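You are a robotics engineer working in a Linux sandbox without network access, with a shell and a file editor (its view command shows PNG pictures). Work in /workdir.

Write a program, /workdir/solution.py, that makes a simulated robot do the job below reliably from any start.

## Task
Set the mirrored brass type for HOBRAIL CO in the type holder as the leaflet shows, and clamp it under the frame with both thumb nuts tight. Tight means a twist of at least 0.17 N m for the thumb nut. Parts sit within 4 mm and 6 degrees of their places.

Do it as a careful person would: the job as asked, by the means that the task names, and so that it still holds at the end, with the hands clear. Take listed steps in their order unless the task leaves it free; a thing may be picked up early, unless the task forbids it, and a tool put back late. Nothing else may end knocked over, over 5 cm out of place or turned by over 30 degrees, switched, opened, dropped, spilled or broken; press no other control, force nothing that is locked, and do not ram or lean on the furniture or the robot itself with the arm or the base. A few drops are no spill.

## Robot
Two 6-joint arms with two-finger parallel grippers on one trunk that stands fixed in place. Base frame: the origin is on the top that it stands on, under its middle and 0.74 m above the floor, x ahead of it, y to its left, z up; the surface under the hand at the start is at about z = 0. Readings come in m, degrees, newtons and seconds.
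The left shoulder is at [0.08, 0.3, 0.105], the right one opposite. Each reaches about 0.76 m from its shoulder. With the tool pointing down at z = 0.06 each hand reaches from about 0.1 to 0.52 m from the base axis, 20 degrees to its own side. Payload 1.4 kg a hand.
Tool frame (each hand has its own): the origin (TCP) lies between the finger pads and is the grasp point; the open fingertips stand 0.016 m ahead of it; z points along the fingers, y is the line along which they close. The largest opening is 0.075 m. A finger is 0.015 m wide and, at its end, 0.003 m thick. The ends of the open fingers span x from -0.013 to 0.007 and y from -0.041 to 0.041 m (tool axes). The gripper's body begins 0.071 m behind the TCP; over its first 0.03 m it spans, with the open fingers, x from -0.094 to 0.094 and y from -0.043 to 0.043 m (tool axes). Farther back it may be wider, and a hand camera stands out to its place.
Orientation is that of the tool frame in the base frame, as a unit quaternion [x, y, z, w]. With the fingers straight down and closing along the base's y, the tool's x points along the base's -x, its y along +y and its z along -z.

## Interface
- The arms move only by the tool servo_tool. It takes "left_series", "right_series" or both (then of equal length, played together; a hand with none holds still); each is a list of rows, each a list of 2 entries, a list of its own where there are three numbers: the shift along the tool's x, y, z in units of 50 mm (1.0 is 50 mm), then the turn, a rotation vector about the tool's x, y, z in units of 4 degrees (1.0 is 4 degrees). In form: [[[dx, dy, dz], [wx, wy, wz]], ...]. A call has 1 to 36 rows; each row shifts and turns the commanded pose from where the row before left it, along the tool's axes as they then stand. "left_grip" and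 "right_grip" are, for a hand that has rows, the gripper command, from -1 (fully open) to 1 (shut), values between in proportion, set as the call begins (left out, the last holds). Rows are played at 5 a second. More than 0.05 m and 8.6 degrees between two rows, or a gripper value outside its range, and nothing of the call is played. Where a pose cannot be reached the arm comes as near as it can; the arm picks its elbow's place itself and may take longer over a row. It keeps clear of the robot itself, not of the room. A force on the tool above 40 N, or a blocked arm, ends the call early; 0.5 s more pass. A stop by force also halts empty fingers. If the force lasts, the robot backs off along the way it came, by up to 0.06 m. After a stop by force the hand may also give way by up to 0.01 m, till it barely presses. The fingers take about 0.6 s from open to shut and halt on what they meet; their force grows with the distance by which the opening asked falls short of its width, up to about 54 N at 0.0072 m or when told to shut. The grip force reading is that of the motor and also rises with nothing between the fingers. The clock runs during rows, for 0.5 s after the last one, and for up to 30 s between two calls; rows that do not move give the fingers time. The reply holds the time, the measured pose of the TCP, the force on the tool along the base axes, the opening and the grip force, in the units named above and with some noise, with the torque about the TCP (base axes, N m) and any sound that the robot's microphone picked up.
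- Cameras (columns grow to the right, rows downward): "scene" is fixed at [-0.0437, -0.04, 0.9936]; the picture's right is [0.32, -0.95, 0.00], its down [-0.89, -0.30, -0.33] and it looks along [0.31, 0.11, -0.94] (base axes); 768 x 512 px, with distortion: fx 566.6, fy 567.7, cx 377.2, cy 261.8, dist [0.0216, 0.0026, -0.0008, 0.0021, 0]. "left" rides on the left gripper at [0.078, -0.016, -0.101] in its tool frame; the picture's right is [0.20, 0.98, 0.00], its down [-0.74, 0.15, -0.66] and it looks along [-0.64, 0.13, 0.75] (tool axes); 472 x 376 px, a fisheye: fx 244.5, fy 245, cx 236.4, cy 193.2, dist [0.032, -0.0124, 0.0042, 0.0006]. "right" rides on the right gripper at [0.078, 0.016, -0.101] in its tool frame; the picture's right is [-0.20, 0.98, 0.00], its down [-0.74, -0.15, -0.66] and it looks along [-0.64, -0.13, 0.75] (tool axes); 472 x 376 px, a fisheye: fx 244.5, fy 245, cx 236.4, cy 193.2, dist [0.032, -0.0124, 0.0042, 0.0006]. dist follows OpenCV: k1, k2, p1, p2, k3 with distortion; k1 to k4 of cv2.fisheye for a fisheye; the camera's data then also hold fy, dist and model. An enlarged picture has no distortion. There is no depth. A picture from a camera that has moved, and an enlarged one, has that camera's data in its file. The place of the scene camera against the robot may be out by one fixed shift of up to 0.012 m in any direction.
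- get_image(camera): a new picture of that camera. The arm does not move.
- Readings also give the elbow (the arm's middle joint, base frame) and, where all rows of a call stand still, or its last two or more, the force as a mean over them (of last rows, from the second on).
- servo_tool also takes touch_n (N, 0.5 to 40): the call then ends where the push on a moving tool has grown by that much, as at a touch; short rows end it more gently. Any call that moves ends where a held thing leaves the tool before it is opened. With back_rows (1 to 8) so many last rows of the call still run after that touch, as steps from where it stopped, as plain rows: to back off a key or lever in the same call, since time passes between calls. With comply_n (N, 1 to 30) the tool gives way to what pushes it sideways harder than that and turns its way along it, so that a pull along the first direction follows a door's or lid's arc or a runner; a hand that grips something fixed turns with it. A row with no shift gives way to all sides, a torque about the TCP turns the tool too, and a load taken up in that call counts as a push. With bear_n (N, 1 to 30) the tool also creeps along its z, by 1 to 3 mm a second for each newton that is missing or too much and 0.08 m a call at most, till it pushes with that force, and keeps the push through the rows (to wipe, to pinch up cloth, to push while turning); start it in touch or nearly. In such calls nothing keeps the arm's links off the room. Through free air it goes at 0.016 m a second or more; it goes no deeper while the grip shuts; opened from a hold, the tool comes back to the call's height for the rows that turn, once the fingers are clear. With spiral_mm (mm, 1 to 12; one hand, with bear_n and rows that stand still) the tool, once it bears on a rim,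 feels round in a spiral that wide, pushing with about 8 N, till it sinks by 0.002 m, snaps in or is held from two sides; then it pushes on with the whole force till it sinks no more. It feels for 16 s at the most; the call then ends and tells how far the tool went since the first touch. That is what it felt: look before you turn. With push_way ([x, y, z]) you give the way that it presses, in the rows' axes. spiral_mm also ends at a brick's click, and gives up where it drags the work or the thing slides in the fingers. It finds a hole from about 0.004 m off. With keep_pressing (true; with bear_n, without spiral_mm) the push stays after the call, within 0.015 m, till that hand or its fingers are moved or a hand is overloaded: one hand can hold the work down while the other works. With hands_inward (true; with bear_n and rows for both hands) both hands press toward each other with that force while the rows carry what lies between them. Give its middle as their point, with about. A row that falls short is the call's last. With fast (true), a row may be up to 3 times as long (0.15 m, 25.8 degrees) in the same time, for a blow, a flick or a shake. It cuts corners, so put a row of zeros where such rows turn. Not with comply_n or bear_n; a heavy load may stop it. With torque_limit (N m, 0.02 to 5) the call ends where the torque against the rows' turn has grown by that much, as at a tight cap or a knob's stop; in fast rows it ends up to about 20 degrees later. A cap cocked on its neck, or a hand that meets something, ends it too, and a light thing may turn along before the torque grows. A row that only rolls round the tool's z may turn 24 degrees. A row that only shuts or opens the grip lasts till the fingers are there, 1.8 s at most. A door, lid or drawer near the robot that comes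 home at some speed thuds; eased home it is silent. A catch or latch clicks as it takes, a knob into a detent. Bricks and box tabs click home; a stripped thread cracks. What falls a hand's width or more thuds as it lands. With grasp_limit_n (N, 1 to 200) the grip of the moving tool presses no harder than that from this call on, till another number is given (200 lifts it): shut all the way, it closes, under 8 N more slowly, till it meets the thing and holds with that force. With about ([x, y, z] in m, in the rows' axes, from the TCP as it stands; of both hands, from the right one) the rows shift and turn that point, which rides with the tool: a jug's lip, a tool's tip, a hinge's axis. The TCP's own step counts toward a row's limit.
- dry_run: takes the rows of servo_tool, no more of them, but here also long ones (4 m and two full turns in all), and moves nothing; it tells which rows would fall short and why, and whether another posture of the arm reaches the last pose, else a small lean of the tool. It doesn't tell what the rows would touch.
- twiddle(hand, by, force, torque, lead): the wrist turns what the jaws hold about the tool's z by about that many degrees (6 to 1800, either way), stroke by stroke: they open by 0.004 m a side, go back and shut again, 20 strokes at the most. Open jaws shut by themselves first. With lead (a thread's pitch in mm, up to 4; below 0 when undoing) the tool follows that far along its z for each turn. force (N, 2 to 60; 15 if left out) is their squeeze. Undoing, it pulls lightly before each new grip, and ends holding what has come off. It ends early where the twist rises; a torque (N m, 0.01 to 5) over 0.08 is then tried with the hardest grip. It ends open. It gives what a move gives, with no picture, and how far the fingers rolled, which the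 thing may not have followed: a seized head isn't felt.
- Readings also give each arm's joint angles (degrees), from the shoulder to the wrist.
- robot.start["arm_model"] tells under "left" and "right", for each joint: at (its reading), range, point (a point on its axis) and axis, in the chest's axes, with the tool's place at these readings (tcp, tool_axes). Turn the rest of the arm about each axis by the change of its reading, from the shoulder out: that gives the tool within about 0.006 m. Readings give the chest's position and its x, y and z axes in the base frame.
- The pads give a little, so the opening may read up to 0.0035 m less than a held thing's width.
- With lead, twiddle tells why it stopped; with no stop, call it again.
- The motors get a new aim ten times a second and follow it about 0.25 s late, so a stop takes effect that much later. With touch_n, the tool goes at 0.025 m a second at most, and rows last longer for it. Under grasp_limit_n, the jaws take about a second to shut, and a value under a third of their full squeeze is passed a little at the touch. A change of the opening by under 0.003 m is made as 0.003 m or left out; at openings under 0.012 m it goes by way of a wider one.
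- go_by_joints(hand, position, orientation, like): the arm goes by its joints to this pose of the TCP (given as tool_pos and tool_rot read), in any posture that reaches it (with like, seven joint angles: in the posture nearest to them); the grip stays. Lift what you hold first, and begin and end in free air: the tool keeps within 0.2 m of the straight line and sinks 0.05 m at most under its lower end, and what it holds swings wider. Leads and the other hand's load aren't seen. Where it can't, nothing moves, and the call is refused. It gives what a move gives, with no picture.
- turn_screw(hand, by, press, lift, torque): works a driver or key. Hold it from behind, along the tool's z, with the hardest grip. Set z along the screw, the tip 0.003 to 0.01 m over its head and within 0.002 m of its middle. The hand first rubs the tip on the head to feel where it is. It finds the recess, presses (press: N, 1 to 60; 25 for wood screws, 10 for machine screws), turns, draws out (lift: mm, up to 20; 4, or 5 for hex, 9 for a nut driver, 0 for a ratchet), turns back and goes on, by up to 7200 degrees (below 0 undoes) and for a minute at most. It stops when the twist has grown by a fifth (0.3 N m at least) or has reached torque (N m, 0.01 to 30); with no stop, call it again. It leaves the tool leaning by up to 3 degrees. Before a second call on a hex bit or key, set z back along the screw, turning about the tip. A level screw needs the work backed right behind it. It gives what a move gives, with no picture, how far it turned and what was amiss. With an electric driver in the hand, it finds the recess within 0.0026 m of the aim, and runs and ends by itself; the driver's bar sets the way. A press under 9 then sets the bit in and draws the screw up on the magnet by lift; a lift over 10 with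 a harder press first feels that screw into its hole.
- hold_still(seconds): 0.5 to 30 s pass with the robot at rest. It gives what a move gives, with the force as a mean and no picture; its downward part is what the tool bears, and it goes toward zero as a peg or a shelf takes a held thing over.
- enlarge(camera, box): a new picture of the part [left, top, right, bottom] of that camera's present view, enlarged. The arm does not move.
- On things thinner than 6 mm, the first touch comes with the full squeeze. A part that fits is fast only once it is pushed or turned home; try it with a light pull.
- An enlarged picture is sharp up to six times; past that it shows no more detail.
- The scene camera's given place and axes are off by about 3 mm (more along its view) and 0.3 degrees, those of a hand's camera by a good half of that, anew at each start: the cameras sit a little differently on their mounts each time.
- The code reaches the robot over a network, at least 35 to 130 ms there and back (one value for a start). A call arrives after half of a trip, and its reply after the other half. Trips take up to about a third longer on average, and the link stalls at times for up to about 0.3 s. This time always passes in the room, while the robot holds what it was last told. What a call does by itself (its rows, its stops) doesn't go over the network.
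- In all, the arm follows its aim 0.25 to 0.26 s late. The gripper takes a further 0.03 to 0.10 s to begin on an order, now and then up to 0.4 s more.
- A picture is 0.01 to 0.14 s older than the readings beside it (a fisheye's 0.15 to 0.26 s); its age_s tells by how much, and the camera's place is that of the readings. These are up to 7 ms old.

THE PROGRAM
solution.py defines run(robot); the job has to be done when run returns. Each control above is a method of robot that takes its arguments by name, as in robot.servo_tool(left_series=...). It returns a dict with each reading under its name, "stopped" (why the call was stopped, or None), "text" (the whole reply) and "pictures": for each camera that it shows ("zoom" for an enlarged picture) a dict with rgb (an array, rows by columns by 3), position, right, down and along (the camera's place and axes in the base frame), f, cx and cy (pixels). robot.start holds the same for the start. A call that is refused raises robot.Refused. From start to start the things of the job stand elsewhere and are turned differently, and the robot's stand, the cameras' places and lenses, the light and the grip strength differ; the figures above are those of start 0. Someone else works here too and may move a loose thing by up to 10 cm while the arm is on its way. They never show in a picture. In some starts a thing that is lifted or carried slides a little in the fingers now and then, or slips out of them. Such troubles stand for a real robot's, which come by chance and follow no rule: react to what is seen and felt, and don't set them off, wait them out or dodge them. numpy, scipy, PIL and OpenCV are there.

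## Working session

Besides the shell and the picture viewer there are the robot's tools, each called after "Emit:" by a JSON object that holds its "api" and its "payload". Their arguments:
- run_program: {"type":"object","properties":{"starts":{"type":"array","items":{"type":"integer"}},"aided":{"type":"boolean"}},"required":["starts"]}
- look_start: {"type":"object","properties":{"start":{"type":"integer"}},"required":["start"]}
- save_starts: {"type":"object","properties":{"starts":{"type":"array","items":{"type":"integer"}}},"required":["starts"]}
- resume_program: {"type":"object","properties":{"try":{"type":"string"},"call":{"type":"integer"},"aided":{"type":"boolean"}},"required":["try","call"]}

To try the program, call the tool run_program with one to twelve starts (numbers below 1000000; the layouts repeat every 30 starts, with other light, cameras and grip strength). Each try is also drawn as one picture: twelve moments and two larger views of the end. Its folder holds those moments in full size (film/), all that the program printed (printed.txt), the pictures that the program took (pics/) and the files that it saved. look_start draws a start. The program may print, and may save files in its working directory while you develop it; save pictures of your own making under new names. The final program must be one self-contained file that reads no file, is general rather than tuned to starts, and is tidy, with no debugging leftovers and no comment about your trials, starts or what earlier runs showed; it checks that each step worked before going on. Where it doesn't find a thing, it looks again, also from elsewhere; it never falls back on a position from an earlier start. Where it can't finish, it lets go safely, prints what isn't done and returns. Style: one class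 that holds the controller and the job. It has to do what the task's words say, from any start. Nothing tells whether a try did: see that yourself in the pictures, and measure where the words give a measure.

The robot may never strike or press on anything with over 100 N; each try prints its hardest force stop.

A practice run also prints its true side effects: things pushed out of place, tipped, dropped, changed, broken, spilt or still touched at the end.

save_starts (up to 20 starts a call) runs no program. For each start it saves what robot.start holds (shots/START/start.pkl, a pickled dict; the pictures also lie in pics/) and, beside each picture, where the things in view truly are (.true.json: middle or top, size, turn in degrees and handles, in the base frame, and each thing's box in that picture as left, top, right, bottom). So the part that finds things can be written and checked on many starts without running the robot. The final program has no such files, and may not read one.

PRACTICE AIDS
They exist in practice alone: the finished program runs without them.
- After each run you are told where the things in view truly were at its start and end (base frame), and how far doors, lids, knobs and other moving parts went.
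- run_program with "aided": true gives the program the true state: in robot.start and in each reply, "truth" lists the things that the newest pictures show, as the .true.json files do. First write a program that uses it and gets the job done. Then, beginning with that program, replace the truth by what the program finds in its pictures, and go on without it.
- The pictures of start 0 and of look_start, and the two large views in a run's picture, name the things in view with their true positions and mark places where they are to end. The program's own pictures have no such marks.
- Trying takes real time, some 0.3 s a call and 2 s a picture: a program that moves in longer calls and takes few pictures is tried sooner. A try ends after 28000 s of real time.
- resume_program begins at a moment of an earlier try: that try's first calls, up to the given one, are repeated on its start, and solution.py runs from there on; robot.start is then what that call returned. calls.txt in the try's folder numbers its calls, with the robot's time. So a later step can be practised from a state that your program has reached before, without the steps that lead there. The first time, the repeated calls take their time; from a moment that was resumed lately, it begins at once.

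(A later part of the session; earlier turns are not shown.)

```bash
cd /workdir && cat src/a_head.py src/b_arm.py
```

```text
"""Sets the mirrored type HOBRAIL CO in its holder and clamps it under the frame.

Parts are found by fitting edge models of them to the camera pictures. Every fit also
refines an estimate of the arm's joint errors, and each grasp and each placement is aimed
from a fresh look through the hand's own camera.

Lengths are in mm and angles in degrees; poses are 4x4 matrices in the base frame.
"""
import functools
import itertools
from types import SimpleNamespace as Record

import cv2
import numpy as np
from numpy.lib.stride_tricks import sliding_window_view
from scipy.ndimage import gaussian_filter1d, maximum_filter, maximum_filter1d
from scipy.optimize import lsq_linear
from scipy.spatial import ConvexHull
from scipy.spatial.transform import Rotation

HANDS = ("left", "right")
JOINTS = [0, 1, 3, 4, 5, 6]
STILL = [[0, 0, 0], [0, 0, 0]]
# The likely sizes of an arm's unknown errors: six joint offsets, the sag of three joints and a shift of the whole.
ARM_ERRORS = np.array([2.0] * 6 + [1.0] * 3 + [6.0, 6.0, 1.5])

# The line in the leaflet's order, from the reader's right; "_" is the spacer.
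LINE = "HOBRAIL_CO"
WIDTHS = {"H": 18.1, "O": 20.4, "B": 15.6, "R": 16.7, "A": 22.0, "I": 12.0, "L": 14.2, "_": 13.0, "C": 19.4}
# Outlines of the mirrored faces seen from above, as x y pairs.
GLYPHS = {
    "H": ["-7.6 7.9 -7.6 -7.9 -3.9 -7.9 -3.9 -1.1 4 -1.1 4 -7.9 7.6 -7.9 7.6 7.9 4 7.9 4 1.6 -3.9 1.6 -3.9 7.9"],
    "O": ["0 7.9 -3.6 7.4 -6.5 5.8 -8.3 3.2 -8.9 0 -8.3 -3.2 -6.5 -5.8 -3.6 -7.4 "
          "0 -7.9 3.6 -7.4 6.5 -5.8 8.3 -3.2 8.9 0 8.3 3.2 6.5 5.8 3.6 7.4",
          "0 5.4 -2.8 4.8 -4.6 2.8 -5.2 0 -4.6 -2.8 -2.8 -4.8 0 -5.4 2.8 -4.8 4.6 -2.8 5.2 0 4.6 2.8 2.8 4.8"],
    "B": ["-3.5 7.4 -4.9 6.1 -5.5 4.5 -5.3 2.2 -3.3 .5 -5.1 -.5 -6.1 -1.9 -6.3 -4.3 -5.6 -6.2 -4.5 -7.2 "
          "-2.1 -7.9 6.4 -7.9 6.4 7.9 -1.2 7.9",
          "-3.3 -2.4 -1.6 -1 3.4 -1 3.4 -5.6 -1.5 -5.6 -3.3 -4.3", "-2.5 4.4 -1 5.5 3.4 5.5 3.4 1.5 -1 1.5 -2.4 2.4"],
    "R": ["6.9 7.9 -1.7 7.9 -3.6 7.3 -5.2 6.2 -6.2 4.3 -6 1.7 -5 0 -3 -1.4 -6.9 -7.9 -3.4 -7.9 .3 -1.9 "
          "3.9 -1.9 3.9 -7.9 6.9 -7.9", "-3 4.1 -1.3 5.4 3.9 5.4 3.9 .7 -1.3 .7 -3 2"],
    "A": ["-2.4 7.9 -9.5 -7.9 -5.6 -7.9 -3.7 -3.9 3.7 -3.9 5.6 -7.9 9.5 -7.9 2.4 7.9", "0 5.4 2.8 -1.3 -2.8 -1.3"],
    "I": ["-2.1 7.9 -2.1 -7.9 2.1 -7.9 2.1 7.9"],
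    "L": ["5.6 7.9 2.5 7.9 2.5 -5.5 -5.6 -5.5 -5.6 -7.9 5.6 -7.9"],
    "C": ["-5.7 6.7 -8 3.9 -4.9 3.1 -3.8 4.5 -2.1 5.3 .2 5.5 2 5.1 3.5 3.9 4.6 1.3 4.6 -.9 3.5 -3.7 1.5 -5.1 "
          "-1 -5.4 -3.5 -4.6 -5.3 -2.5 -8.2 -3.5 -6.4 -6.1 -3 -7.6 0 -7.9 3.2 -7.4 5.8 -6 7.6 -3.4 8.3 0 "
          "7.8 3.3 6.4 5.7 4.4 7.1 1.1 8 -3.1 7.8"],
}
BOARD_TOP, BOARD_SIZE = 12.0, (840.0, 330.0)
FOOT_DEPTH, FOOT_TOP, HEAD_DEPTH, HEAD_TOP, FACE_TOP = 22.0, 10.0, 18.6, 23.2, 25.0
HOLDER_SIZE, SLOT_SIZE, SLOT_FLOOR = (261.0, 55.8, 22.0), (174.4, 23.2), 12.0
STUD_X, STUD_TOP = 114.8, 36.0
FRAME_SIZE, WINDOW_SIZE, FRAME_REST = (257.0, 49.9, 8.0), (174.9, 20.2), 8.0
FRAME_TOP = HOLDER_SIZE[2] + FRAME_SIZE[2]
NUT_RADIUS, NUT_HEIGHT, PITCH = 12.0, 15.0, 1.0

# A finger's corners in the tool frame as (x, distance outward from its pad, z).
FINGER = np.array([[-4, 0, 16], [6, 0, 16], [-4, 3, 16], [6, 3, 16], [8, 0, 8], [8, 4, 8], [-15, 0, 2], [-15, 4, 2],
                   [-62, 0, -62], [-62, 22, -62], [14, 0, -62], [14, 26, -50]], float)
TIP = np.array([1.0, 0.0, 16.0])


def rotation(vector):
    return cv2.Rodrigues(np.radians(np.asarray(vector, float)))[0]


def turn_of(matrix):
    return np.degrees(Rotation.from_matrix(matrix[..., :3, :3]).as_rotvec())


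def pose(place=(0, 0, 0), turn=(0, 0, 0)):
    """The pose at a place, turned by a rotation vector or a matrix."""
    matrix = np.eye(4)
    matrix[:3, :3] = turn if np.ndim(turn) == 2 else rotation(turn)
    matrix[:3, 3] = place
    return matrix


def inverse(matrix):
    return pose(-matrix[:3, :3].T @ matrix[:3, 3], matrix[:3, :3].T)


def carry(matrix, points):
    return np.asarray(points, float) @ matrix[:3, :3].T + matrix[:3, 3]


def nudged(matrix, step):
    """The pose shifted by step[:3] and turned about its own origin by step[3:], in base axes."""
    return pose(matrix[:3, 3] + step[:3], rotation(step[3:]) @ matrix[:3, :3])


def difference(new, old):
    """The step for which nudged(old, step) is new; either may be a stack of poses."""
    return np.concatenate([(new - old)[..., :3, 3], turn_of(new[..., :3, :3] @ old[..., :3, :3].swapaxes(-1, -2))], -1)


def lever(offset):
    """Maps a small step about one point to the same step about a point at that offset."""
    matrix = np.eye(6)
    matrix[:3, 3:] = np.radians(np.cross(np.eye(3), offset).T)
    return matrix


def spread_along(matrix, deviations):
    """The covariance of a step with these deviations along and about a pose's own axes."""
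    root = np.kron(np.eye(2), matrix[:3, :3]) * deviations
    return root @ root.T


def orthonormal(columns):
    u, _, vt = np.linalg.svd(np.array(columns, float).T)
    return u @ vt


def heading(vector):
    return np.degrees(np.arctan2(vector[..., 1], vector[..., 0]))


def wrapped(angle):
    return (angle + 180) % 360 - 180


def at_least(height, matrix):
    """The pose, raised to a height if it is lower."""
    return pose([0, 0, max(0, height - matrix[2, 3])]) @ matrix


def pointing_down(place, yaw, lean=0.0):
    """A tool pose with the fingers down, leaning forward, and the camera looking toward yaw."""
    return pose(place, rotation([0, 0, yaw]) @ rotation([0, 180 - lean, 0]))


def rectangle(length, width, z):
    return np.array([[-length, -width, 2 * z], [length, -width, 2 * z], [length, width, 2 * z], [-length, width, 2 * z]]) / 2


def circle(x, radius, z, count=16):
    angles = np.arange(count) * 2 * np.pi / count
    radius *= 1 + 1.6 / count ** 2 * 2
    return np.c_[x + radius * np.cos(angles), radius * np.sin(angles), np.full(count, z)]


def outline(points):
    return list(zip(points, np.roll(points, -1, 0)))


def box_edges(length, width, bottom, top):
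    low, high = rectangle(length, width, bottom), rectangle(length, width, top)
    return outline(low) + outline(high) + list(zip(low, high))


def box_corners(low, high):
    return np.array(list(itertools.product(*zip(low, high))), float)


def solid(points):
    """The planes that bound the convex hull of the points."""
    return np.unique(ConvexHull(points).equations.round(6) + 0.0, axis=0)


def ring_solids(outer, inner, bottom, top):
    (length, width), (gap_x, gap_y) = np.array(outer[:2]) / 2, np.array(inner) / 2
    return [solid(box_corners(low, high)) for side in (-1, 1) for low, high in (
        ((-length, side * gap_y, bottom), (length, side * width, top)),
        ((side * gap_x, -width, bottom), (side * length, width, top)))]


def placed(solids, matrix):
    back = inverse(matrix)
    return [planes @ back for planes in solids]


def hidden(points, eye, solids):
    """Which points have a solid between them and the eye."""
    result = np.zeros(np.broadcast_shapes(points.shape, eye.shape)[:-1], bool)
    for planes in solids:
        near = points @ planes[:, :3].T + planes[:, 3] + 0.15
        far = eye @ planes[:, :3].T + planes[:, 3] + 0.15
        crossing = near / (near - far + 1e-9)
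        enter = np.where(near > 0, np.where(far > 0, 2, crossing), 0).max(-1)
        result |= enter < np.where(far > 0, crossing, 1).min(-1)
    return result


def clearance(points, solids):
    """How far each point stays outside the solids, at least."""
    return np.min([(points @ planes[:, :3].T + planes[:, 3]).max(1) for planes in solids] + [np.full(len(points), 999)], axis=0)


def make_shape(name, edges, solids, corners, step, flanks=()):
    """Samples a part's edges. Flanks (start, end, normal) on round faces show only on the outline."""
    points, runs, normals = [], [], []
    for start, end, normal in [(*edge, np.zeros(3)) for edge in edges] + list(flanks):
        start, end = np.array(start, float), np.array(end, float)
        count = max(1, round(np.linalg.norm(end - start) / step))
        points += [start + (end - start) * (i + 0.5) / count for i in range(count)]
        runs += [(end - start) / count] * count
        normals += [normal] * count
    return Record(name=name, points=np.array(points), runs=np.array(runs), normals=np.array(normals),
                  solids=solids, corners=corners, glyph=None, rests=[np.eye(4)], period=180, brass=False, faint=0.05,
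                  small=np.ptp(corners[:, 0]) < 50)


def round_flanks(x, radius, bottom, top):
    return [((x + radius * c, radius * s, bottom), (x + radius * c, radius * s, top), np.array([c, s, 0]))
            for c, s in zip(np.cos(np.arange(24) * np.pi / 12), np.sin(np.arange(24) * np.pi / 12))]


def resting(corners, turn):
    """The pose in which a part so turned lies on z = 0, with its middle over the origin."""
    turned = corners @ rotation(turn).T
    middle = (turned.min(0) + turned.max(0)) / 2
    return pose([-middle[0], -middle[1], -turned[:, 2].min()], turn)


def tumbles(shape):
    """Poses of a part, with its middle at the origin, for all the ways in which it may lean."""
    poses = []
    for tilt in range(0, 181, 18):
        count = max(1, round(shape.period / 18 * np.sin(np.radians(tilt))))
        turns = [rotation([tilt, 0, 0]) @ rotation([0, 0, shape.period * i / count]) for i in range(count)]
        poses += [pose(turn=turn) @ pose(-shape.corners.mean(0)) for turn in turns]
    return poses


def block_shape(letter):
    x, foot, head = WIDTHS[letter] / 2, FOOT_DEPTH / 2, HEAD_DEPTH / 2
    half = [(foot, 0), (foot, FOOT_TOP), (head, FOOT_TOP), (head, HEAD_TOP)]
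    profile = half + [(-y, z) for y, z in half[::-1]]
    sides = [np.array([(side, y, z) for y, z in profile]) for side in (-x, x)]
    edges = outline(sides[0]) + outline(sides[1]) + list(zip(*sides))
    loops = [np.array(text.split(), float).reshape(-1, 2) for text in GLYPHS.get(letter, [])]
    faces = [np.c_[loop, np.full(len(loop), FACE_TOP)] for loop in loops]
    solids = [solid(box_corners((-x, -foot, 0), (x, foot, FOOT_TOP))),
              solid(box_corners((-x, -head, 0), (x, head, HEAD_TOP)))]
    shape = make_shape(letter, edges + [edge for face in faces for edge in outline(face)], solids,
                       np.vstack(sides + faces[:1]), 2.2)
    shape.period = 180 if letter in "HOI_" else 360
    tipped = 90 + np.degrees(np.arctan2(foot - head, HEAD_TOP - FOOT_TOP))
    turns = [(0, 0, 0), (0, 90, 0), (tipped, 0, 0), (0, 180, 0), (0, -90, 0), (-tipped, 0, 0)]
    shape.rests = [resting(shape.corners, turn) for turn in turns]
    shape.width, shape.plane, shape.brass = 2 * x, FACE_TOP if loops else HEAD_TOP, bool(loops)
    shape.faint = 0.05 if loops else 0.025
    shape.grasps = grasp_choices([(1, HEAD_DEPTH, [0, 0, 15.8]), (0, 2 * x, [0, 0, 8]), (2, shape.plane, [0, 0, shape.plane / 2])])
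    rim = np.vstack([np.linspace(FINGER[a], FINGER[b], 40) for a, b in ((0, 6), (6, 8), (1, 4), (4, 10))])
    for grasp in shape.grasps:
        # To be set, a block must stand proud of the fingers on the side that meets its neighbour.
        pads = carry(grasp.pose, rim)
        excess = max(0, pads[pads[:, 2] < HEAD_TOP + 0.5, 0].max(initial=0) - x + 0.5)
        grasp.final = grasp.axis == 1 and grasp.pose[2, 2] < -0.85 and excess < x + 2.5
        grasp.pose[0, 3] -= excess * grasp.final
    if loops:
        mask = cv2.fillPoly(np.zeros((240, 240), np.uint8), [np.int32(loop * 10 + 120) for loop in loops], 255)
        grid = np.array(list(itertools.product(np.arange(-x + 1, x - 0.9, 0.8), np.arange(-8.4, 8.5, 0.8))))
        cells = np.int32(grid * 10 + 120)
        shape.glyph = Record(points=np.c_[grid, np.full(len(grid), FACE_TOP)],
                             ink=cv2.GaussianBlur(mask, (0, 0), 4)[cells[:, 1], cells[:, 0]] / 255)
    return shape


def nut_shape():
    face, low, high = circle(0, 10.85, NUT_HEIGHT, 24), circle(0, 11.65, 4.8, 24), circle(0, 11.65, 13.6, 24)
    collar = circle(0, 6, 0, 16)
    edges = [edge for loop in (face, low, collar, circle(0, 3.7, NUT_HEIGHT, 12), circle(0, 3.7, 0, 12)) for edge in outline(loop)]
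    solids = [solid(np.vstack(loops) * [0.99, 0.99, 1]) for loops in ((face, low, high), (collar, collar + [0, 0, 5]))]
    shape = make_shape("nut", edges, solids, np.vstack([face, low, high, collar]), 2.5, round_flanks(0, 11.8, 5, 13.6))
    shape.rests += [resting(shape.corners, turn) for turn in ((0, 90, 0), (0, 180, 0))]
    shape.width, shape.plane, shape.period, shape.brass = 2 * NUT_RADIUS, NUT_HEIGHT, 0, True
    plumb = Record(pose=pose([0, 0, 23.5], [0, 180, 0]), width=shape.width, final=True)
    leaning = [grasp for grasp in grasp_choices([(1, shape.width, [0, 0, 8.5])], 4.5, 0) if grasp.pose[1, 1] > 0 and grasp.pose[2, 2] > -0.99]
    shape.grasps = [Record(pose=pose(turn=[0, 0, yaw]) @ grasp.pose, width=grasp.width, axis=1, final=grasp.final)
                    for yaw in range(0, 360, 30) for grasp in [plumb] + leaning]
    return shape


def grasp_choices(axes, overshoot=0.0, rise=5.0):
    """Tool poses in a part's frame, for (closing axis, width, point between the fingertips) entries."""
    choices = []
    angles = np.add.outer([0, 90, 180, 270], [0, 15, 26, 37.5, 52.5, 64, 75]).ravel()
    for (axis, width, point), sign, angle in itertools.product(axes, (1, -1), angles):
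        closing = sign * np.eye(3)[axis]
        forward = rotation(closing * angle) @ -np.eye(3)[0 if axis == 2 else 2]
        turn = np.c_[np.cross(closing, forward), closing, forward]
        tip = point + forward * [overshoot, 0, 0] + [0, 0, rise * abs(turn[2, 0])]
        choices.append(Record(pose=pose(tip - turn @ TIP, turn), width=width, axis=axis, final=False))
    return choices


def holder_shape():
    length, width, top = HOLDER_SIZE
    edges = box_edges(length, width, 0, top) + box_edges(*SLOT_SIZE, SLOT_FLOOR, top)
    solids = ring_solids(HOLDER_SIZE, SLOT_SIZE, 0, top)
    solids.append(solid(np.vstack([rectangle(length, width, z) for z in (0, SLOT_FLOOR)])))
    flanks = []
    for x in (-STUD_X, STUD_X):
        edges += outline(circle(x, 2.05, STUD_TOP, 8))
        flanks += round_flanks(x, 3, top, STUD_TOP - 1)
        solids.append(solid(np.vstack([circle(x, 2.6, top, 8), circle(x, 2.6, STUD_TOP - 1, 8)])))
    shape = make_shape("holder", edges, solids, np.vstack([rectangle(length, width, z) for z in (0, top)]), 4, flanks)
    shape.width, shape.plane, shape.grasps = width, top, grasp_choices([(1, width, [0, 0, 7])])
    return shape


def frame_shape():
    length, width, top = FRAME_SIZE
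    edges = box_edges(length, width, 0, top) + box_edges(*WINDOW_SIZE, 0, top)
    edges += outline(circle(-STUD_X, 3.25, top, 12)) + outline(circle(STUD_X, 3.25, top, 12))
    shape = make_shape("frame", edges, ring_solids(FRAME_SIZE, WINDOW_SIZE, 0, top),
                       np.vstack([rectangle(length, width, z) for z in (0, top)]), 4)
    shape.width, shape.plane, shape.grasps = width, top, grasp_choices([(1, width, [0, 0, 2.3])])
    for grasp in shape.grasps:
        # Held a little off its middle, the frame shows the end of its window to the hand's camera.
        grasp.pose[0, 3] += 12 * np.sign(grasp.pose[0, 0])
        grasp.final = grasp.pose[2, 2] < -0.8
    return shape


def joined(shape, others):
    """A shape with other (shape, pose) pairs fixed to it."""
    members = [(shape, np.eye(4))] + others
    return Record(**{**vars(shape),
                     "points": np.vstack([carry(where, member.points) for member, where in members]),
                     "runs": np.vstack([member.runs @ where[:3, :3].T for member, where in members]),
                     "normals": np.vstack([member.normals @ where[:3, :3].T for member, where in members]),
                     "solids": [planes for member, where in members for planes in placed(member.solids, where)]})


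def board_shape():
    top = rectangle(*BOARD_SIZE, 0)
    shape = make_shape("board", outline(top), [], top, 12)
    shape.plane = 0
    return shape


def pad_shape(opening):
    """The outline of both pads near their tips, in the tool frame."""
    edges = [edge for y in (-opening / 2, opening / 2) for edge in
             (((-3.5, y, 16), (5.5, y, 16)), ((-4.5, y, 15.4), (-12.5, y, 6)))]
    return make_shape("pads", edges, [], FINGER, 1.0)


def hand_hulls(opening):
    """The corners of the two fingers, the gripper's body and the wrist, in the tool frame."""
    fingers = [(FINGER + [0, opening / 2, 0]) * [1, side, 1] for side in (-1, 1)]
    return fingers + [box_corners((-70, -45, -100), (42, 45, -66)), box_corners((-32, -32, -220), (32, 32, -100))]


@functools.cache
def hand_points(opening):
    """Points spread over the fingers, the body, the camera and the wrist, in the tool frame."""
    left, right, _, wrist = hand_hulls(opening)
    points = [list(itertools.product(np.linspace(-94, 94, 18), np.linspace(-43, 43, 9), [-71])),
              list(itertools.product([-94, 98], np.linspace(-43, 43, 9), [-101])), box_corners((64, -30, -125), (98, 30, -93)), wrist]
    for hull in (left, right):
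        edges = {tuple(sorted(edge)) for face in ConvexHull(hull).simplices for edge in outline(face)}
        points += [np.linspace(hull[a], hull[b], int(np.linalg.norm(hull[a] - hull[b]) / 11) + 2) for a, b in edges]
    return np.unique(np.vstack(points), axis=0)


class TypeSetter:
    """Controls both arms and does the job."""

    def __init__(self, robot):
        self.robot = robot
        self.state = robot.start
        self.random = np.random.default_rng(0)
        self.arms = {hand: self.make_arm(hand) for hand in HANDS}
        self.scene = Record(lens=robot.start["pictures"]["scene"], errors=np.zeros(1), spread=np.eye(1) * 8.0 ** 2)
        self.shapes = {letter: block_shape(letter) for letter in WIDTHS}
        self.shapes.update(nut=nut_shape(), holder=holder_shape(), frame=frame_shape())
        self.holder, self.frame = self.make_part("holder"), self.make_part("frame")
        self.blocks = [self.make_part(letter) for letter in LINE]
        self.nuts = [self.make_part("nut") for _ in range(2)]
        self.parts = [self.holder, self.frame] + self.blocks + self.nuts
        self.board, self.frame_home, self.walls, self.rests, self.phantoms = None, None, [], [], []

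    def make_part(self, name):
        """A part's record: pose is where it lies, trace where it was lost, seat its pose in the holder once it is set."""
        return Record(shape=self.shapes[name], pose=None, trace=None, raised=0.0, askew=False, seat=None, hand=None, turned=0.0)

    # ---- Kinematics ----

    def make_arm(self, hand):
        start = self.robot.start
        model, lens = start["arm_model"][hand], start["pictures"][hand]
        chest = pose(np.array(start["chest position"]) * 1000, orthonormal(start["chest axes"]))
        axes, points = np.array(model["axis"], float)[JOINTS] @ chest[:3, :3].T, carry(chest, np.array(model["point"])[JOINTS] * 1000)
        axes /= np.linalg.norm(axes, axis=1, keepdims=True)
        twists = np.zeros((6, 4, 4))
        twists[:, :3, :3], twists[:, :3, 3] = np.cross(np.eye(3), axes[:, None]), np.cross(points, axes)
        return Record(zero=np.array(model["at"], float)[JOINTS], limits=np.array(model["range"], float)[JOINTS],
                      points=points, axes=axes, twists=twists, side=1 if hand == "left" else -1,
                      tool=chest @ pose(np.array(model["tcp"]) * 1000, orthonormal(model["tool_axes"])),
                      lens=lens, mount=inverse(self.reading(hand)) @ self.camera_pose(lens), mount_error=np.zeros(3),
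                      errors=np.zeros(12), spread=np.diag(ARM_ERRORS ** 2),
                      load=None, grasp=None, aim=None, haven=self.reading(hand), holder_seen=None, misses=[])

    def reading(self, hand):
        return pose(np.array(self.state[hand + "_tool_pos"]) * 1000,
                    Rotation.from_quat(self.state[hand + "_tool_rot"]).as_matrix())

    def joints(self, hand):
        return np.array(self.state[hand + "_joint angles"], float)[JOINTS]

    def opening(self, hand):
        return self.state[hand + "_grip_width"] * 1000

    def chain(self, hand, joints):
        """The tool's pose at a set of joint angles, or at each of many, and each joint's axis and a point on it."""
        arm = self.arms[hand]
        angles = np.radians(joints - arm.zero)[..., None, None]
        links = np.eye(4) + np.sin(angles) * arm.twists + (1 - np.cos(angles)) * (arm.twists @ arm.twists)
        for i in range(1, 6):
            links[..., i, :, :] = links[..., i - 1, :, :] @ links[..., i, :, :]
        axes, points = ((links[..., :3, :3] @ vectors[..., None])[..., 0] for vectors in (arm.axes, arm.points))
        return links[..., 5, :, :] @ arm.tool, axes, points + links[..., :3, 3]

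    def forward(self, hand, joints):
        """The tool's pose at these joint angles and its change per degree of each."""
        matrix, axes, points = self.chain(hand, joints)
        shifts = np.radians(np.cross(axes, matrix[..., None, :3, 3] - points))
        return matrix, np.concatenate([shifts, axes], -1).swapaxes(-1, -2)

    def corrected(self, hand, joints):
        """The tool's true pose at these readings and its change with the arm's errors."""
        errors = self.arms[hand].errors
        load, actual = -self.forward(hand, joints)[1][..., 2, 1:4] / 5, joints + errors[:6]
        actual[..., 1:4] += load * errors[6:9]
        matrix, jacobian = self.forward(hand, actual)
        matrix[..., :3, 3] += errors[9:]
        sag = jacobian[..., 1:4] * load[..., None, :]
        return matrix, np.concatenate([jacobian, sag, np.broadcast_to(np.eye(6, 3), sag.shape)], -1)

    def tool(self, hand):
        """The best estimate of the tool's true pose."""
        joints = self.joints(hand)
        return self.corrected(hand, joints)[0] @ inverse(self.forward(hand, joints)[0]) @ self.reading(hand)

    def first_guess(self, hand, target):
        arm = self.arms[hand]
        bearing = heading(target[..., :2, 3] - arm.points[0, :2])
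        joints = np.array([0, 20, 85, 70, 90, 0]) + np.multiply.outer(bearing, [arm.axes[0, 2], 0, 0, 0, 0, 0])
        joints[..., 5] = wrapped(heading(-target[..., :3, 0]) - bearing) * self.chain(hand, joints)[1][..., 5, 2]
        return joints

    def solve(self, hand, target):
        """The joint readings for a true tool pose, or for each of many, and how far they keep from their limits."""
        joints, (low, high) = self.first_guess(hand, target), self.arms[hand].limits.T
        for _ in range(14):
            matrix, jacobian = self.corrected(hand, joints)
            error, jacobian = difference(target, matrix), jacobian[..., :6]
            reached = abs(error).max(-1) < 0.03
            if reached.all():
                break
            back = jacobian.swapaxes(-1, -2)
            step = np.linalg.solve(back @ jacobian + 1e-3 * np.eye(6), back @ error[..., None])[..., 0]
            joints = joints + step / np.maximum(1, abs(step).max(-1, keepdims=True) / 30)
        slack = np.minimum(np.minimum(joints - low, high - joints).min(-1), self.base_room(hand, joints) + 5)
        return joints, np.where(reached, slack, -99)

    def closest(self, hand, target, margin):
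        """The joint readings, a margin inside their limits, that bring the tool nearest to a true pose."""
        joints, slack = self.solve(hand, target)
        if slack > margin:
            return joints
        low, high = (self.arms[hand].limits + [margin, -margin]).T
        low[2] += 15
        joints = self.first_guess(hand, target).clip(low, high)
        for _ in range(12):
            matrix, jacobian = self.corrected(hand, joints)
            bounds = np.maximum(low - joints, -20) - 1e-6, np.minimum(high - joints, 20) + 1e-6
            joints = joints + lsq_linear(jacobian[:, :6], difference(target, matrix), bounds, method="bvls").x
        return joints

    def base_room(self, hand, joints):
        """How far the hand, at these joint readings, stays from what the robot allows near the arms' bases."""
        arm = self.arms[hand]
        marks = np.array([[88, -16 * arm.side, -84, 1], [-19, 33, -63, 1], [-19, -33, -63, 1], [0, 0, 0, 1], [0, 0, -190, 1]])
        balls = marks @ self.chain(hand, joints)[0].swapaxes(-1, -2)
        own = np.hypot(np.linalg.norm(balls[..., :2] - arm.points[0, :2], axis=-1), np.maximum(0, balls[..., 2] - 110))
        other = np.linalg.norm(balls[..., :2] - arm.points[0, :2] * [1, -1], axis=-1)
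        return np.minimum(own - [82, 113, 113, 0, 0], other - [110, 140, 140, 150, 150]).min(-1)

    def limbs(self, hand, joints):
        """An arm's bulk at these joint angles, as solids."""
        tool, _, (base, shoulder, elbow, wrist, _, _) = self.chain(hand, joints)
        knee = elbow + (elbow - shoulder) * 0.18
        ball = np.vstack([np.eye(3) * 48, np.eye(3) * -48, box_corners((-30,) * 3, (30,) * 3)])
        links = [solid(np.vstack([ball + start, ball + end])) for start, end in ((base, shoulder), (shoulder, knee), (knee, wrist))]
        return links + [solid(np.vstack([ball + wrist, carry(tool, np.vstack(hand_hulls(75) + [[90, 0, -100]]))]))]

    # ---- Motion ----

    def call(self, name, **arguments):
        try:
            reply = getattr(self.robot, name)(**arguments)
        except self.robot.Refused as refusal:
            return {"stopped": str(refusal), "pictures": {}}
        if "t" in reply:
            self.state = reply
        return reply

    def rows(self, start, end, step):
        """Rows that lead from one pose to another in a straight line."""
        change = inverse(start) @ end
        shift, turn = change[:3, 3], turn_of(change)
        count = int(max(1, np.ceil(np.linalg.norm(shift) / step), np.ceil(np.linalg.norm(turn) / min(8, step))))
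        return [[(rotation(turn * i / count).T @ shift / count / 50).tolist(), (turn / count / 4).tolist()]
                for i in range(count)]

    def play(self, hand, rows, **options):
        """Plays rows and tells whether they ran to their end."""
        for first in range(0, len(rows), 36):
            reply = self.call("servo_tool", **{hand + "_series": rows[first:first + 36]}, **options)
            if reply["stopped"] or "out of reach" in reply["text"]:
                return False
        return True

    def move(self, hand, *targets, step=15, settle=1, margin=2.5, onward=False, **options):
        """Moves the tool straight through true poses, from where it is or onward from its last aim."""
        arm = self.arms[hand]
        here, rows = arm.aim if onward else self.reading(hand), []
        for target in targets:
            there = self.forward(hand, self.closest(hand, target, margin))[0]
            rows += self.rows(here, there, step)
            here = arm.aim = there
        return self.play(hand, rows + [STILL] * settle, **options)

    def shift(self, hand, offset, **options):
        """Moves the tool by an offset along the base axes."""
        return self.move(hand, pose(offset) @ self.tool(hand), **options)

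    def grip(self, hand, opening, **options):
        command = float(np.clip(1 - 2 * opening / 75, -1, 1))
        self.play(hand, [STILL] * 3, **{hand + "_grip": command}, **options)

    def swing_over(self, hand, target, height, margin):
        """Rises, swings over to a pose by the joints and comes down on it; tells whether it got there."""
        first, last = (self.closest(hand, at_least(height, matrix), margin) for matrix in (self.tool(hand), target))
        count = int(abs(last - first).max() / 6) + 1
        way = [at_least(height, self.corrected(hand, first + (last - first) * i / count)[0]) for i in range(count + 1)]
        return self.move(hand, *way, target, step=35, settle=2, margin=margin)

    def travel(self, hand, target, height=100):
        """Goes to a pose over the top, if it is barred then back and round by the front; tells whether it got there."""
        arm = self.arms[hand]
        for margin, stops in ((4, []), (8, []), (12, [arm.haven, self.parking(hand, 0)])):
            if all(self.swing_over(hand, stop, height, margin) for stop in stops + [target]):
                arm.haven = at_least(height, target)
                return True
            if self.state["stopped"]:
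                break
        return False
```

```bash
cd /workdir && cat src/c_vision.py
```

```text
    # ---- Pictures ----

    @staticmethod
    def camera_pose(picture):
        return pose(np.array(picture["position"]) * 1000, orthonormal([picture[key] for key in ("right", "down", "along")]))

    def frame_box(self, camera, points):
        """The part of a camera's view that holds the points, or None if they are out of sight."""
        lens = self.scene.lens if camera == "scene" else self.arms[camera].lens
        eye = self.camera_pose(lens) if camera == "scene" else self.tool(camera) @ self.arms[camera].mount
        local = carry(inverse(eye), points)
        radius = np.linalg.norm(local[:, :2], axis=1) + 1e-9
        angle = np.arctan2(radius, local[:, 2])
        reach = np.tan(np.minimum(angle, 1.4)) if camera == "scene" else angle * (1 + lens["dist"][0] * angle ** 2)
        pixels = local[:, :2] * (reach / radius * lens["f"])[:, None] + [lens["cx"], lens["cy"]]
        size = np.array(lens["rgb"].shape[1::-1])
        low, high = np.clip(pixels.min(0), 0, size), np.clip(pixels.max(0), 0, size)
        if (high - low).min() < 4:
            return None
        half = np.minimum(np.maximum((high - low) / 2, size / 12), 135 if camera != "scene" else size / 2)
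        middle = np.clip((low + high) / 2, half, size - half)
        return np.r_[middle - half, middle + half].clip(0).tolist()

    def shoot(self, camera, points):
        """An enlarged picture of the points, with the camera's corrected pose."""
        box = self.frame_box(camera, points)
        picture = box and self.call("enlarge", camera=camera, box=box)["pictures"].get("zoom")
        if picture is None:
            return None
        view = Record(camera=camera, image=cv2.GaussianBlur(np.log(picture["rgb"].astype(np.float32) + 25), (0, 0), 0.6),
                      focal=picture["f"], centre=np.array([picture["cx"], picture["cy"]]), given=self.camera_pose(picture))
        self.register(view)
        return view

    def register(self, view):
        """Works out, from the present calibration, where a picture was taken and what blocks its view."""
        if view.camera == "scene":
            view.pose = pose([0, 0, self.scene.errors[0]]) @ view.given
            view.device, view.pivot, view.basis, view.hulls = self.scene, view.pose[:3, 3], np.eye(6)[:, 2:3], []
            view.jitter = np.diag([0.1, 0.1, 0.1, 0.05, 0.05, 0.01]) ** 2
            view.blockers = [planes for hand in HANDS for planes in self.limbs(hand, self.joints(hand))]
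            return
        hand = view.camera
        arm, tool = self.arms[hand], self.tool(hand)
        view.pose = tool @ pose(arm.mount_error) @ inverse(self.reading(hand)) @ view.given
        view.device, view.pivot, view.basis = arm, tool[:3, 3], self.corrected(hand, self.joints(hand))[1]
        view.jitter = np.diag([1.8, 1.8, 1.3, 0.4, 0.4, 0.4]) ** 2
        view.hulls = [carry(tool, hull) for hull in hand_hulls(self.opening(hand))]
        view.blockers = [solid(hull) - [0, 0, 0, 0.5] for hull in view.hulls]

    @staticmethod
    def project(view, points):
        """The pixels of points, and which of them lie in the picture."""
        local = (points - view.pose[:3, 3]) @ view.pose[:3, :3]
        pixels = local[..., :2] / np.maximum(local[..., 2:], 1) * view.focal + view.centre
        inside = (local[..., 2] > 20) & (pixels > 2).all(-1) & (pixels < np.array(view.image.shape[1::-1]) - 3).all(-1)
        return pixels, inside

    @staticmethod
    def sample(view, pixels):
        return cv2.remap(view.image, pixels.astype(np.float32), None, cv2.INTER_LINEAR, borderMode=cv2.BORDER_REPLICATE)

    @staticmethod
    def facing(shape, eye):
        """Which of a shape's edge points show from an eye given in its own frame."""
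        sight = eye - shape.points
        across = abs((sight * shape.normals).sum(-1)) <= 0.13 * np.linalg.norm(sight[..., :2], axis=-1)
        return across & ~hidden(shape.points, eye, shape.solids)

    def obstacles(self, *but):
        """The solids of all parts but the given ones."""
        return [planes for part in self.parts if all(part is not other for other in but)
                and (where := self.whereabouts(part)) is not None for planes in placed(part.shape.solids, where)]

    def assembly(self, part):
        """A part's shape, for the holder with all that is set in it, and the parts that make it up."""
        members = [other for other in self.parts if other.seat is not None and part is self.holder]
        return joined(part.shape, [(other.shape, other.seat) for other in members]), [part] + members

    def whereabouts(self, part):
        for hand, arm in self.arms.items():
            if arm.load is part:
                return self.tool(hand) @ inverse(arm.grasp)
        return part.pose if part.seat is None else self.holder.pose @ part.seat

    # ---- Model fitting ----

    def edge_profiles(self, view, shape, where, shown, reach):
        """Looks for edges across each model edge: their offsets, strengths and change with the pose."""
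        points = carry(where, shape.points[shown])
        pixels, inside = self.project(view, points)
        run = self.project(view, points + shape.runs[shown] @ where[:3, :3].T)[0] - pixels
        length = np.linalg.norm(run, axis=1, keepdims=True) + 1e-6
        along = run / length
        across = along @ [[0, 1], [-1, 0]]
        grid = (pixels[:, None, None] + across[:, None, None] * np.arange(-reach - 2, reach + 3)[:, None]
                + (along * length.clip(2, 20))[:, None, None] * np.linspace(-0.4, 0.4, 5)[:, None, None])
        profile = self.sample(view, grid.reshape(len(points), -1, 2)).reshape(len(points), 5, -1, 3).mean(1)
        slope = np.sqrt(((profile[:, 2:] - profile[:, :-2]) ** 2).mean(2))
        before, here, after = slope[:, :-2], slope[:, 1:-1], slope[:, 2:]
        offsets = np.arange(-reach, reach + 1) + np.clip((before - after) / np.minimum(before - 2 * here + after, -1e-6) / 2, -0.5, 0.5)
        strengths = ((here > before) & (here >= after) & inside[:, None]) * here ** 2 / (here ** 2 + shape.faint ** 2)
        depth = np.maximum((points - view.pose[:3, 3]) @ view.pose[:3, 2], 1)[:, None]
        pull = np.c_[across * view.focal, -(across * (pixels - view.centre)).sum(1)] / depth @ view.pose[:3, :3].T
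        return offsets, strengths, np.c_[pull, np.radians(np.cross(points - where[:3, 3], pull))]

    def fit(self, view, shape, guess, spread, occluders, start=None):
        """Fits a shape's pose to the picture's edges, given a guess with a covariance; None if it is out of sight."""
        where = guess if start is None else start
        prior, eye = np.linalg.inv(spread), view.pose[:3, 3]

        def showing():
            points = carry(where, shape.points)
            shown = self.facing(shape, carry(inverse(where), eye))
            total = shown.sum()
            shown &= self.project(view, points)[1]
            shown[shown] = ~hidden(points[shown], eye, occluders)
            return shown, shown.sum() / total

        shown, share = showing()
        if shown.sum() < 16:
            return None
        jacobian = self.edge_profiles(view, shape, where, shown, 1)[2]
        scale = np.sqrt((jacobian[:, :3] ** 2).sum(1).mean())
        search = spread if start is None else np.linalg.inv(prior + jacobian.T @ jacobian / len(jacobian) * 4 / scale ** 2)
        blur = min(14, np.sqrt(np.einsum("ij,jk,ik", jacobian, search, jacobian) / len(jacobian)) / 1.5)
        while blur > 1:
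            reach = int(blur * 5) + 3
            _, strengths, jacobian = self.edge_profiles(view, shape, where, shown, reach)
            reward = (0.7 * np.minimum(gaussian_filter1d(strengths, blur) * blur * 2.5, 1)
                      + 0.3 * gaussian_filter1d(maximum_filter1d(strengths, int(blur) + 1), blur / 2))
            reward[:, [0, -1]] = reward.mean()
            step, moved = np.zeros(6), difference(where, guess)
            for _ in range(5):
                trials = step + self.random.standard_normal((700, 6)) @ np.linalg.cholesky(search).T
                trials[0] = step
                cells = np.clip(np.rint(trials @ jacobian.T).astype(int) + reach, 0, 2 * reach)
                merit = 400 * reward[np.arange(len(reward)), cells].mean(1) - (((trials + moved) @ prior) * (trials + moved)).sum(1)
                best = trials[np.argsort(-merit)[:30]]
                step, search = best[:8].mean(0), 0.7 * np.cov(best.T) + 0.3 * search
            where = nudged(where, step)
            search = np.linalg.inv(prior + jacobian.T @ jacobian / len(jacobian) * 9 / blur ** 2)
            blur /= 2.4
        shown, share = showing()
        if shown.sum() < 16:
            return None
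        for width in np.array([2, 1.6, 1.3, 1.1, 1, 1, 1]) * max(0.8, scale / 4):
            offsets, strengths, jacobian = self.edge_profiles(view, shape, where, shown, int(3 * width) + 1)
            weights = strengths * np.exp(-0.5 * (offsets / width) ** 2)
            total = weights.sum(1)
            trust = total / (total + 0.15)
            gain = min(1, 60 / len(total)) / max(0.8, scale / 4) ** 2
            information = prior + gain * (jacobian.T * trust) @ jacobian
            pull = gain * (jacobian.T * trust) @ ((weights * offsets).sum(1) / (total + 1e-9))
            where = nudged(where, np.linalg.solve(information, pull - prior @ difference(where, guess)))
        moved = difference(where, guess)
        return Record(shape=shape, pose=where, guess=guess, spread=np.linalg.inv(information), prior=spread, share=share,
                      score=np.minimum(weights.max(1) * 1.2, 1).mean(), strain=np.sqrt(moved @ prior @ moved), shown=shown, view=view)

    def best_fit(self, view, shape, guess, spread, occluders, starts=()):
        """The best of fits from the given starts and, while none is convincing, from random ones."""
        best, root = None, np.linalg.cholesky(spread)
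        for attempt, start in enumerate([*starts, None] + [nudged(guess, root @ self.random.normal(0, 1.2, 6)) for _ in range(7)]):
            if best is not None and best.score > 0.9 - 0.02 * attempt and attempt >= len(starts):
                break
            found = self.fit(view, shape, guess, spread, occluders, start)
            if found and (best is None or found.score - 0.003 * found.strain ** 2 > best.score - 0.003 * best.strain ** 2):
                best = found
        return best

    def view_spread(self, view, where, place, turn, askew=False):
        """How far a lying part may seem to be from its guess: by its own freedom and by the camera's errors."""
        move = lever(where[:3, 3] - view.pivot)
        camera = view.basis @ view.device.spread @ view.basis.T + view.jitter
        return move @ camera @ move.T + np.diag([place, place, 0.4, 0.15, 0.15, turn] + askew * np.array([1, 1, 4, 6, 6, 2])) ** 2

    def absorb(self, found):
        """Learns the camera's errors from a fit, and returns the part's pose as it then appears."""
        view, device = found.view, found.view.device
        gain = -device.spread @ (lever(found.guess[:3, 3] - view.pivot) @ view.basis).T @ np.linalg.inv(found.prior)
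        device.errors = device.errors + gain @ difference(found.pose, found.guess)
        device.spread = device.spread - gain @ (found.prior - found.spread) @ gain.T
        relative = inverse(view.pose) @ found.pose
        self.register(view)
        return view.pose @ relative

    def glyph_match(self, view, shape, where, occluders):
        """How well the block's top shows its letter, from -1 to 1."""
        points = carry(where, shape.glyph.points)
        pixels, shown = self.project(view, points)
        shown &= ~hidden(points, view.pose[:3, 3], occluders)
        if shown.mean() < 0.5:
            return 0.0
        return np.nan_to_num(np.corrcoef(self.sample(view, pixels[None, shown])[0].mean(1), shape.glyph.ink[shown])[0, 1])

    # ---- Search on a plane ----

    def edge_maps(self, view, centre, radius, cell):
        """Edge strength in eight directions, on a grid in the level plane through centre."""
        half = int(radius / cell)
        steps = np.arange(-2 * half, 2 * half + 1) * cell / 2
        points = np.dstack([*np.meshgrid(steps, steps), np.zeros((len(steps),) * 2)]) + centre
        pixels, inside = self.project(view, points)
        image = cv2.GaussianBlur(self.sample(view, pixels), (0, 0), 0.8)
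        dx, dy = (cv2.Sobel(image, cv2.CV_32F, i, 1 - i, scale=0.25) for i in (1, 0))
        power, cos, sin = (dx * dx + dy * dy).mean(2) + 1e-9, (dx * dx - dy * dy).mean(2), 2 * (dx * dy).mean(2)
        ridge = (power / cv2.dilate(power, np.ones((3, 3)))) ** 2
        strength = inside * ridge * power / (power + 0.06 ** 2)
        layers = []
        for angle in np.arange(8) * np.pi / 4:
            match = np.maximum(0, (cos * float(np.cos(angle)) + sin * float(np.sin(angle))) / power) ** 2
            layers.append(cv2.GaussianBlur(cv2.dilate(strength * match, np.ones((3, 3))), (0, 0), 1.0)[::2, ::2])
        return Record(layers=np.array(layers), origin=centre - [half * cell, half * cell, 0], cell=cell, eye=view.pose[:3, 3])

    @staticmethod
    def cast(maps, points):
        """The cells of the edge maps in which points appear."""
        rays = points - maps.eye
        scale = (maps.origin[2] - maps.eye[2]) / np.minimum(rays[..., 2:], -5)
        return (maps.eye + rays * scale - maps.origin)[..., :2] / maps.cell

    def blank(self, maps, corners, margin):
        """Wipes the edges of a known thing from the maps."""
        mask = np.zeros(maps.layers.shape[1:], np.uint8)
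        hull = cv2.convexHull(np.int32(self.cast(maps, corners).clip(-2e4, 2e4)))
        cv2.polylines(cv2.fillConvexPoly(mask, hull, 1), [hull], True, 1, int(2 * margin / maps.cell) + 1)
        maps.layers[:, mask > 0] = 0

    def sweep(self, maps, shape, guess, yaws, radius, peaks=1):
        """Scores a part turned by each yaw and shifted about a guess; returns (score, pose) pairs, best first."""
        stride = max(1, len(shape.points) // 170)
        shape = Record(points=shape.points[::stride], runs=shape.runs[::stride], normals=shape.normals[::stride],
                       solids=shape.solids, corners=shape.corners)
        middle = carry(guess, shape.corners).mean(0)
        lying = np.array([pose(middle, [0, 0, yaw]) @ pose(-middle) @ guess for yaw in yaws])
        turns, places = lying[:, :3, :3], lying[:, None, :3, 3]
        shown = self.facing(shape, (maps.eye - places) @ turns)
        cells, ends = (self.cast(maps, points @ turns.transpose(0, 2, 1) + places)
                       for points in (shape.points, shape.points + shape.runs))
        runs = ends - cells
        weights = (np.linalg.norm(runs, axis=-1).clip(0, 4 / maps.cell) * shown).astype(np.float32)
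        bins = np.rint(np.arctan2(runs[..., 1], runs[..., 0]) * 8 / np.pi + 4).astype(int) % 8
        span = int(radius / maps.cell)
        windows = sliding_window_view(maps.layers, (2 * span + 1,) * 2, axis=(1, 2))
        cells = np.rint(cells).astype(int) - span
        shown &= ((cells >= 0) & (cells < windows.shape[1])).all(-1)
        results = []
        for i, use in enumerate(shown):
            scores = np.tensordot(weights[i, use], windows[bins[i, use], cells[i, use, 1], cells[i, use, 0]], 1)
            for _ in range(peaks):
                row, column = np.unravel_index(scores.argmax(), scores.shape)
                offset = np.array([column - span, row - span, 0]) * maps.cell
                results.append((scores[row, column] / weights[i].sum(), pose(offset) @ lying[i]))
                scores[max(0, row - 20):row + 21, max(0, column - 20):column + 21] = 0
        return sorted(results, key=lambda result: -result[0])

    def locate(self, view, part, guess, place, turn):
        """Finds a lying part near a guess that is good to place (mm) and turn (degrees); None if it is not there."""
        shape, members = self.assembly(part)
        spread = self.view_spread(view, guess, place, turn, part.askew)
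        size = np.ptp(shape.corners[:, 0]) / 2
        cell = 1.0 if size < 30 else 2.0
        radius, swing = 2.5 * np.sqrt(spread[0, 0] + spread[1, 1]), 2.5 * np.sqrt(spread[5, 5])
        count = int(swing * size / cell / 100)
        maps = self.edge_maps(view, guess[:3, 3] + [0, 0, shape.plane], radius + size + 45, cell)
        starts = self.sweep(maps, shape, guess, np.linspace(-swing, swing, 2 * count + 3) * (count > 0), radius)
        return self.best_fit(view, shape, guess, spread, view.blockers + self.obstacles(*members), [None, starts[0][1], starts[1][1]])

    # ---- Calibration ----

    def calibrate_mount(self, hand):
        """Finds where the camera sits against the open fingertips."""
        arm, pads = self.arms[hand], pad_shape(self.opening(hand))
        tool = self.tool(hand)
        view = self.shoot(hand, carry(tool, box_corners((-16, -46, 0), (12, 46, 22))))
        found = self.fit(view, pads, tool, spread_along(tool, [2, 2, 2, 0.01, 0.01, 0.01]), [])
        if found is None or found.score < 0.7:
            return False
        arm.mount_error = arm.mount_error - (inverse(tool) @ found.pose)[:3, 3]
        return True
```

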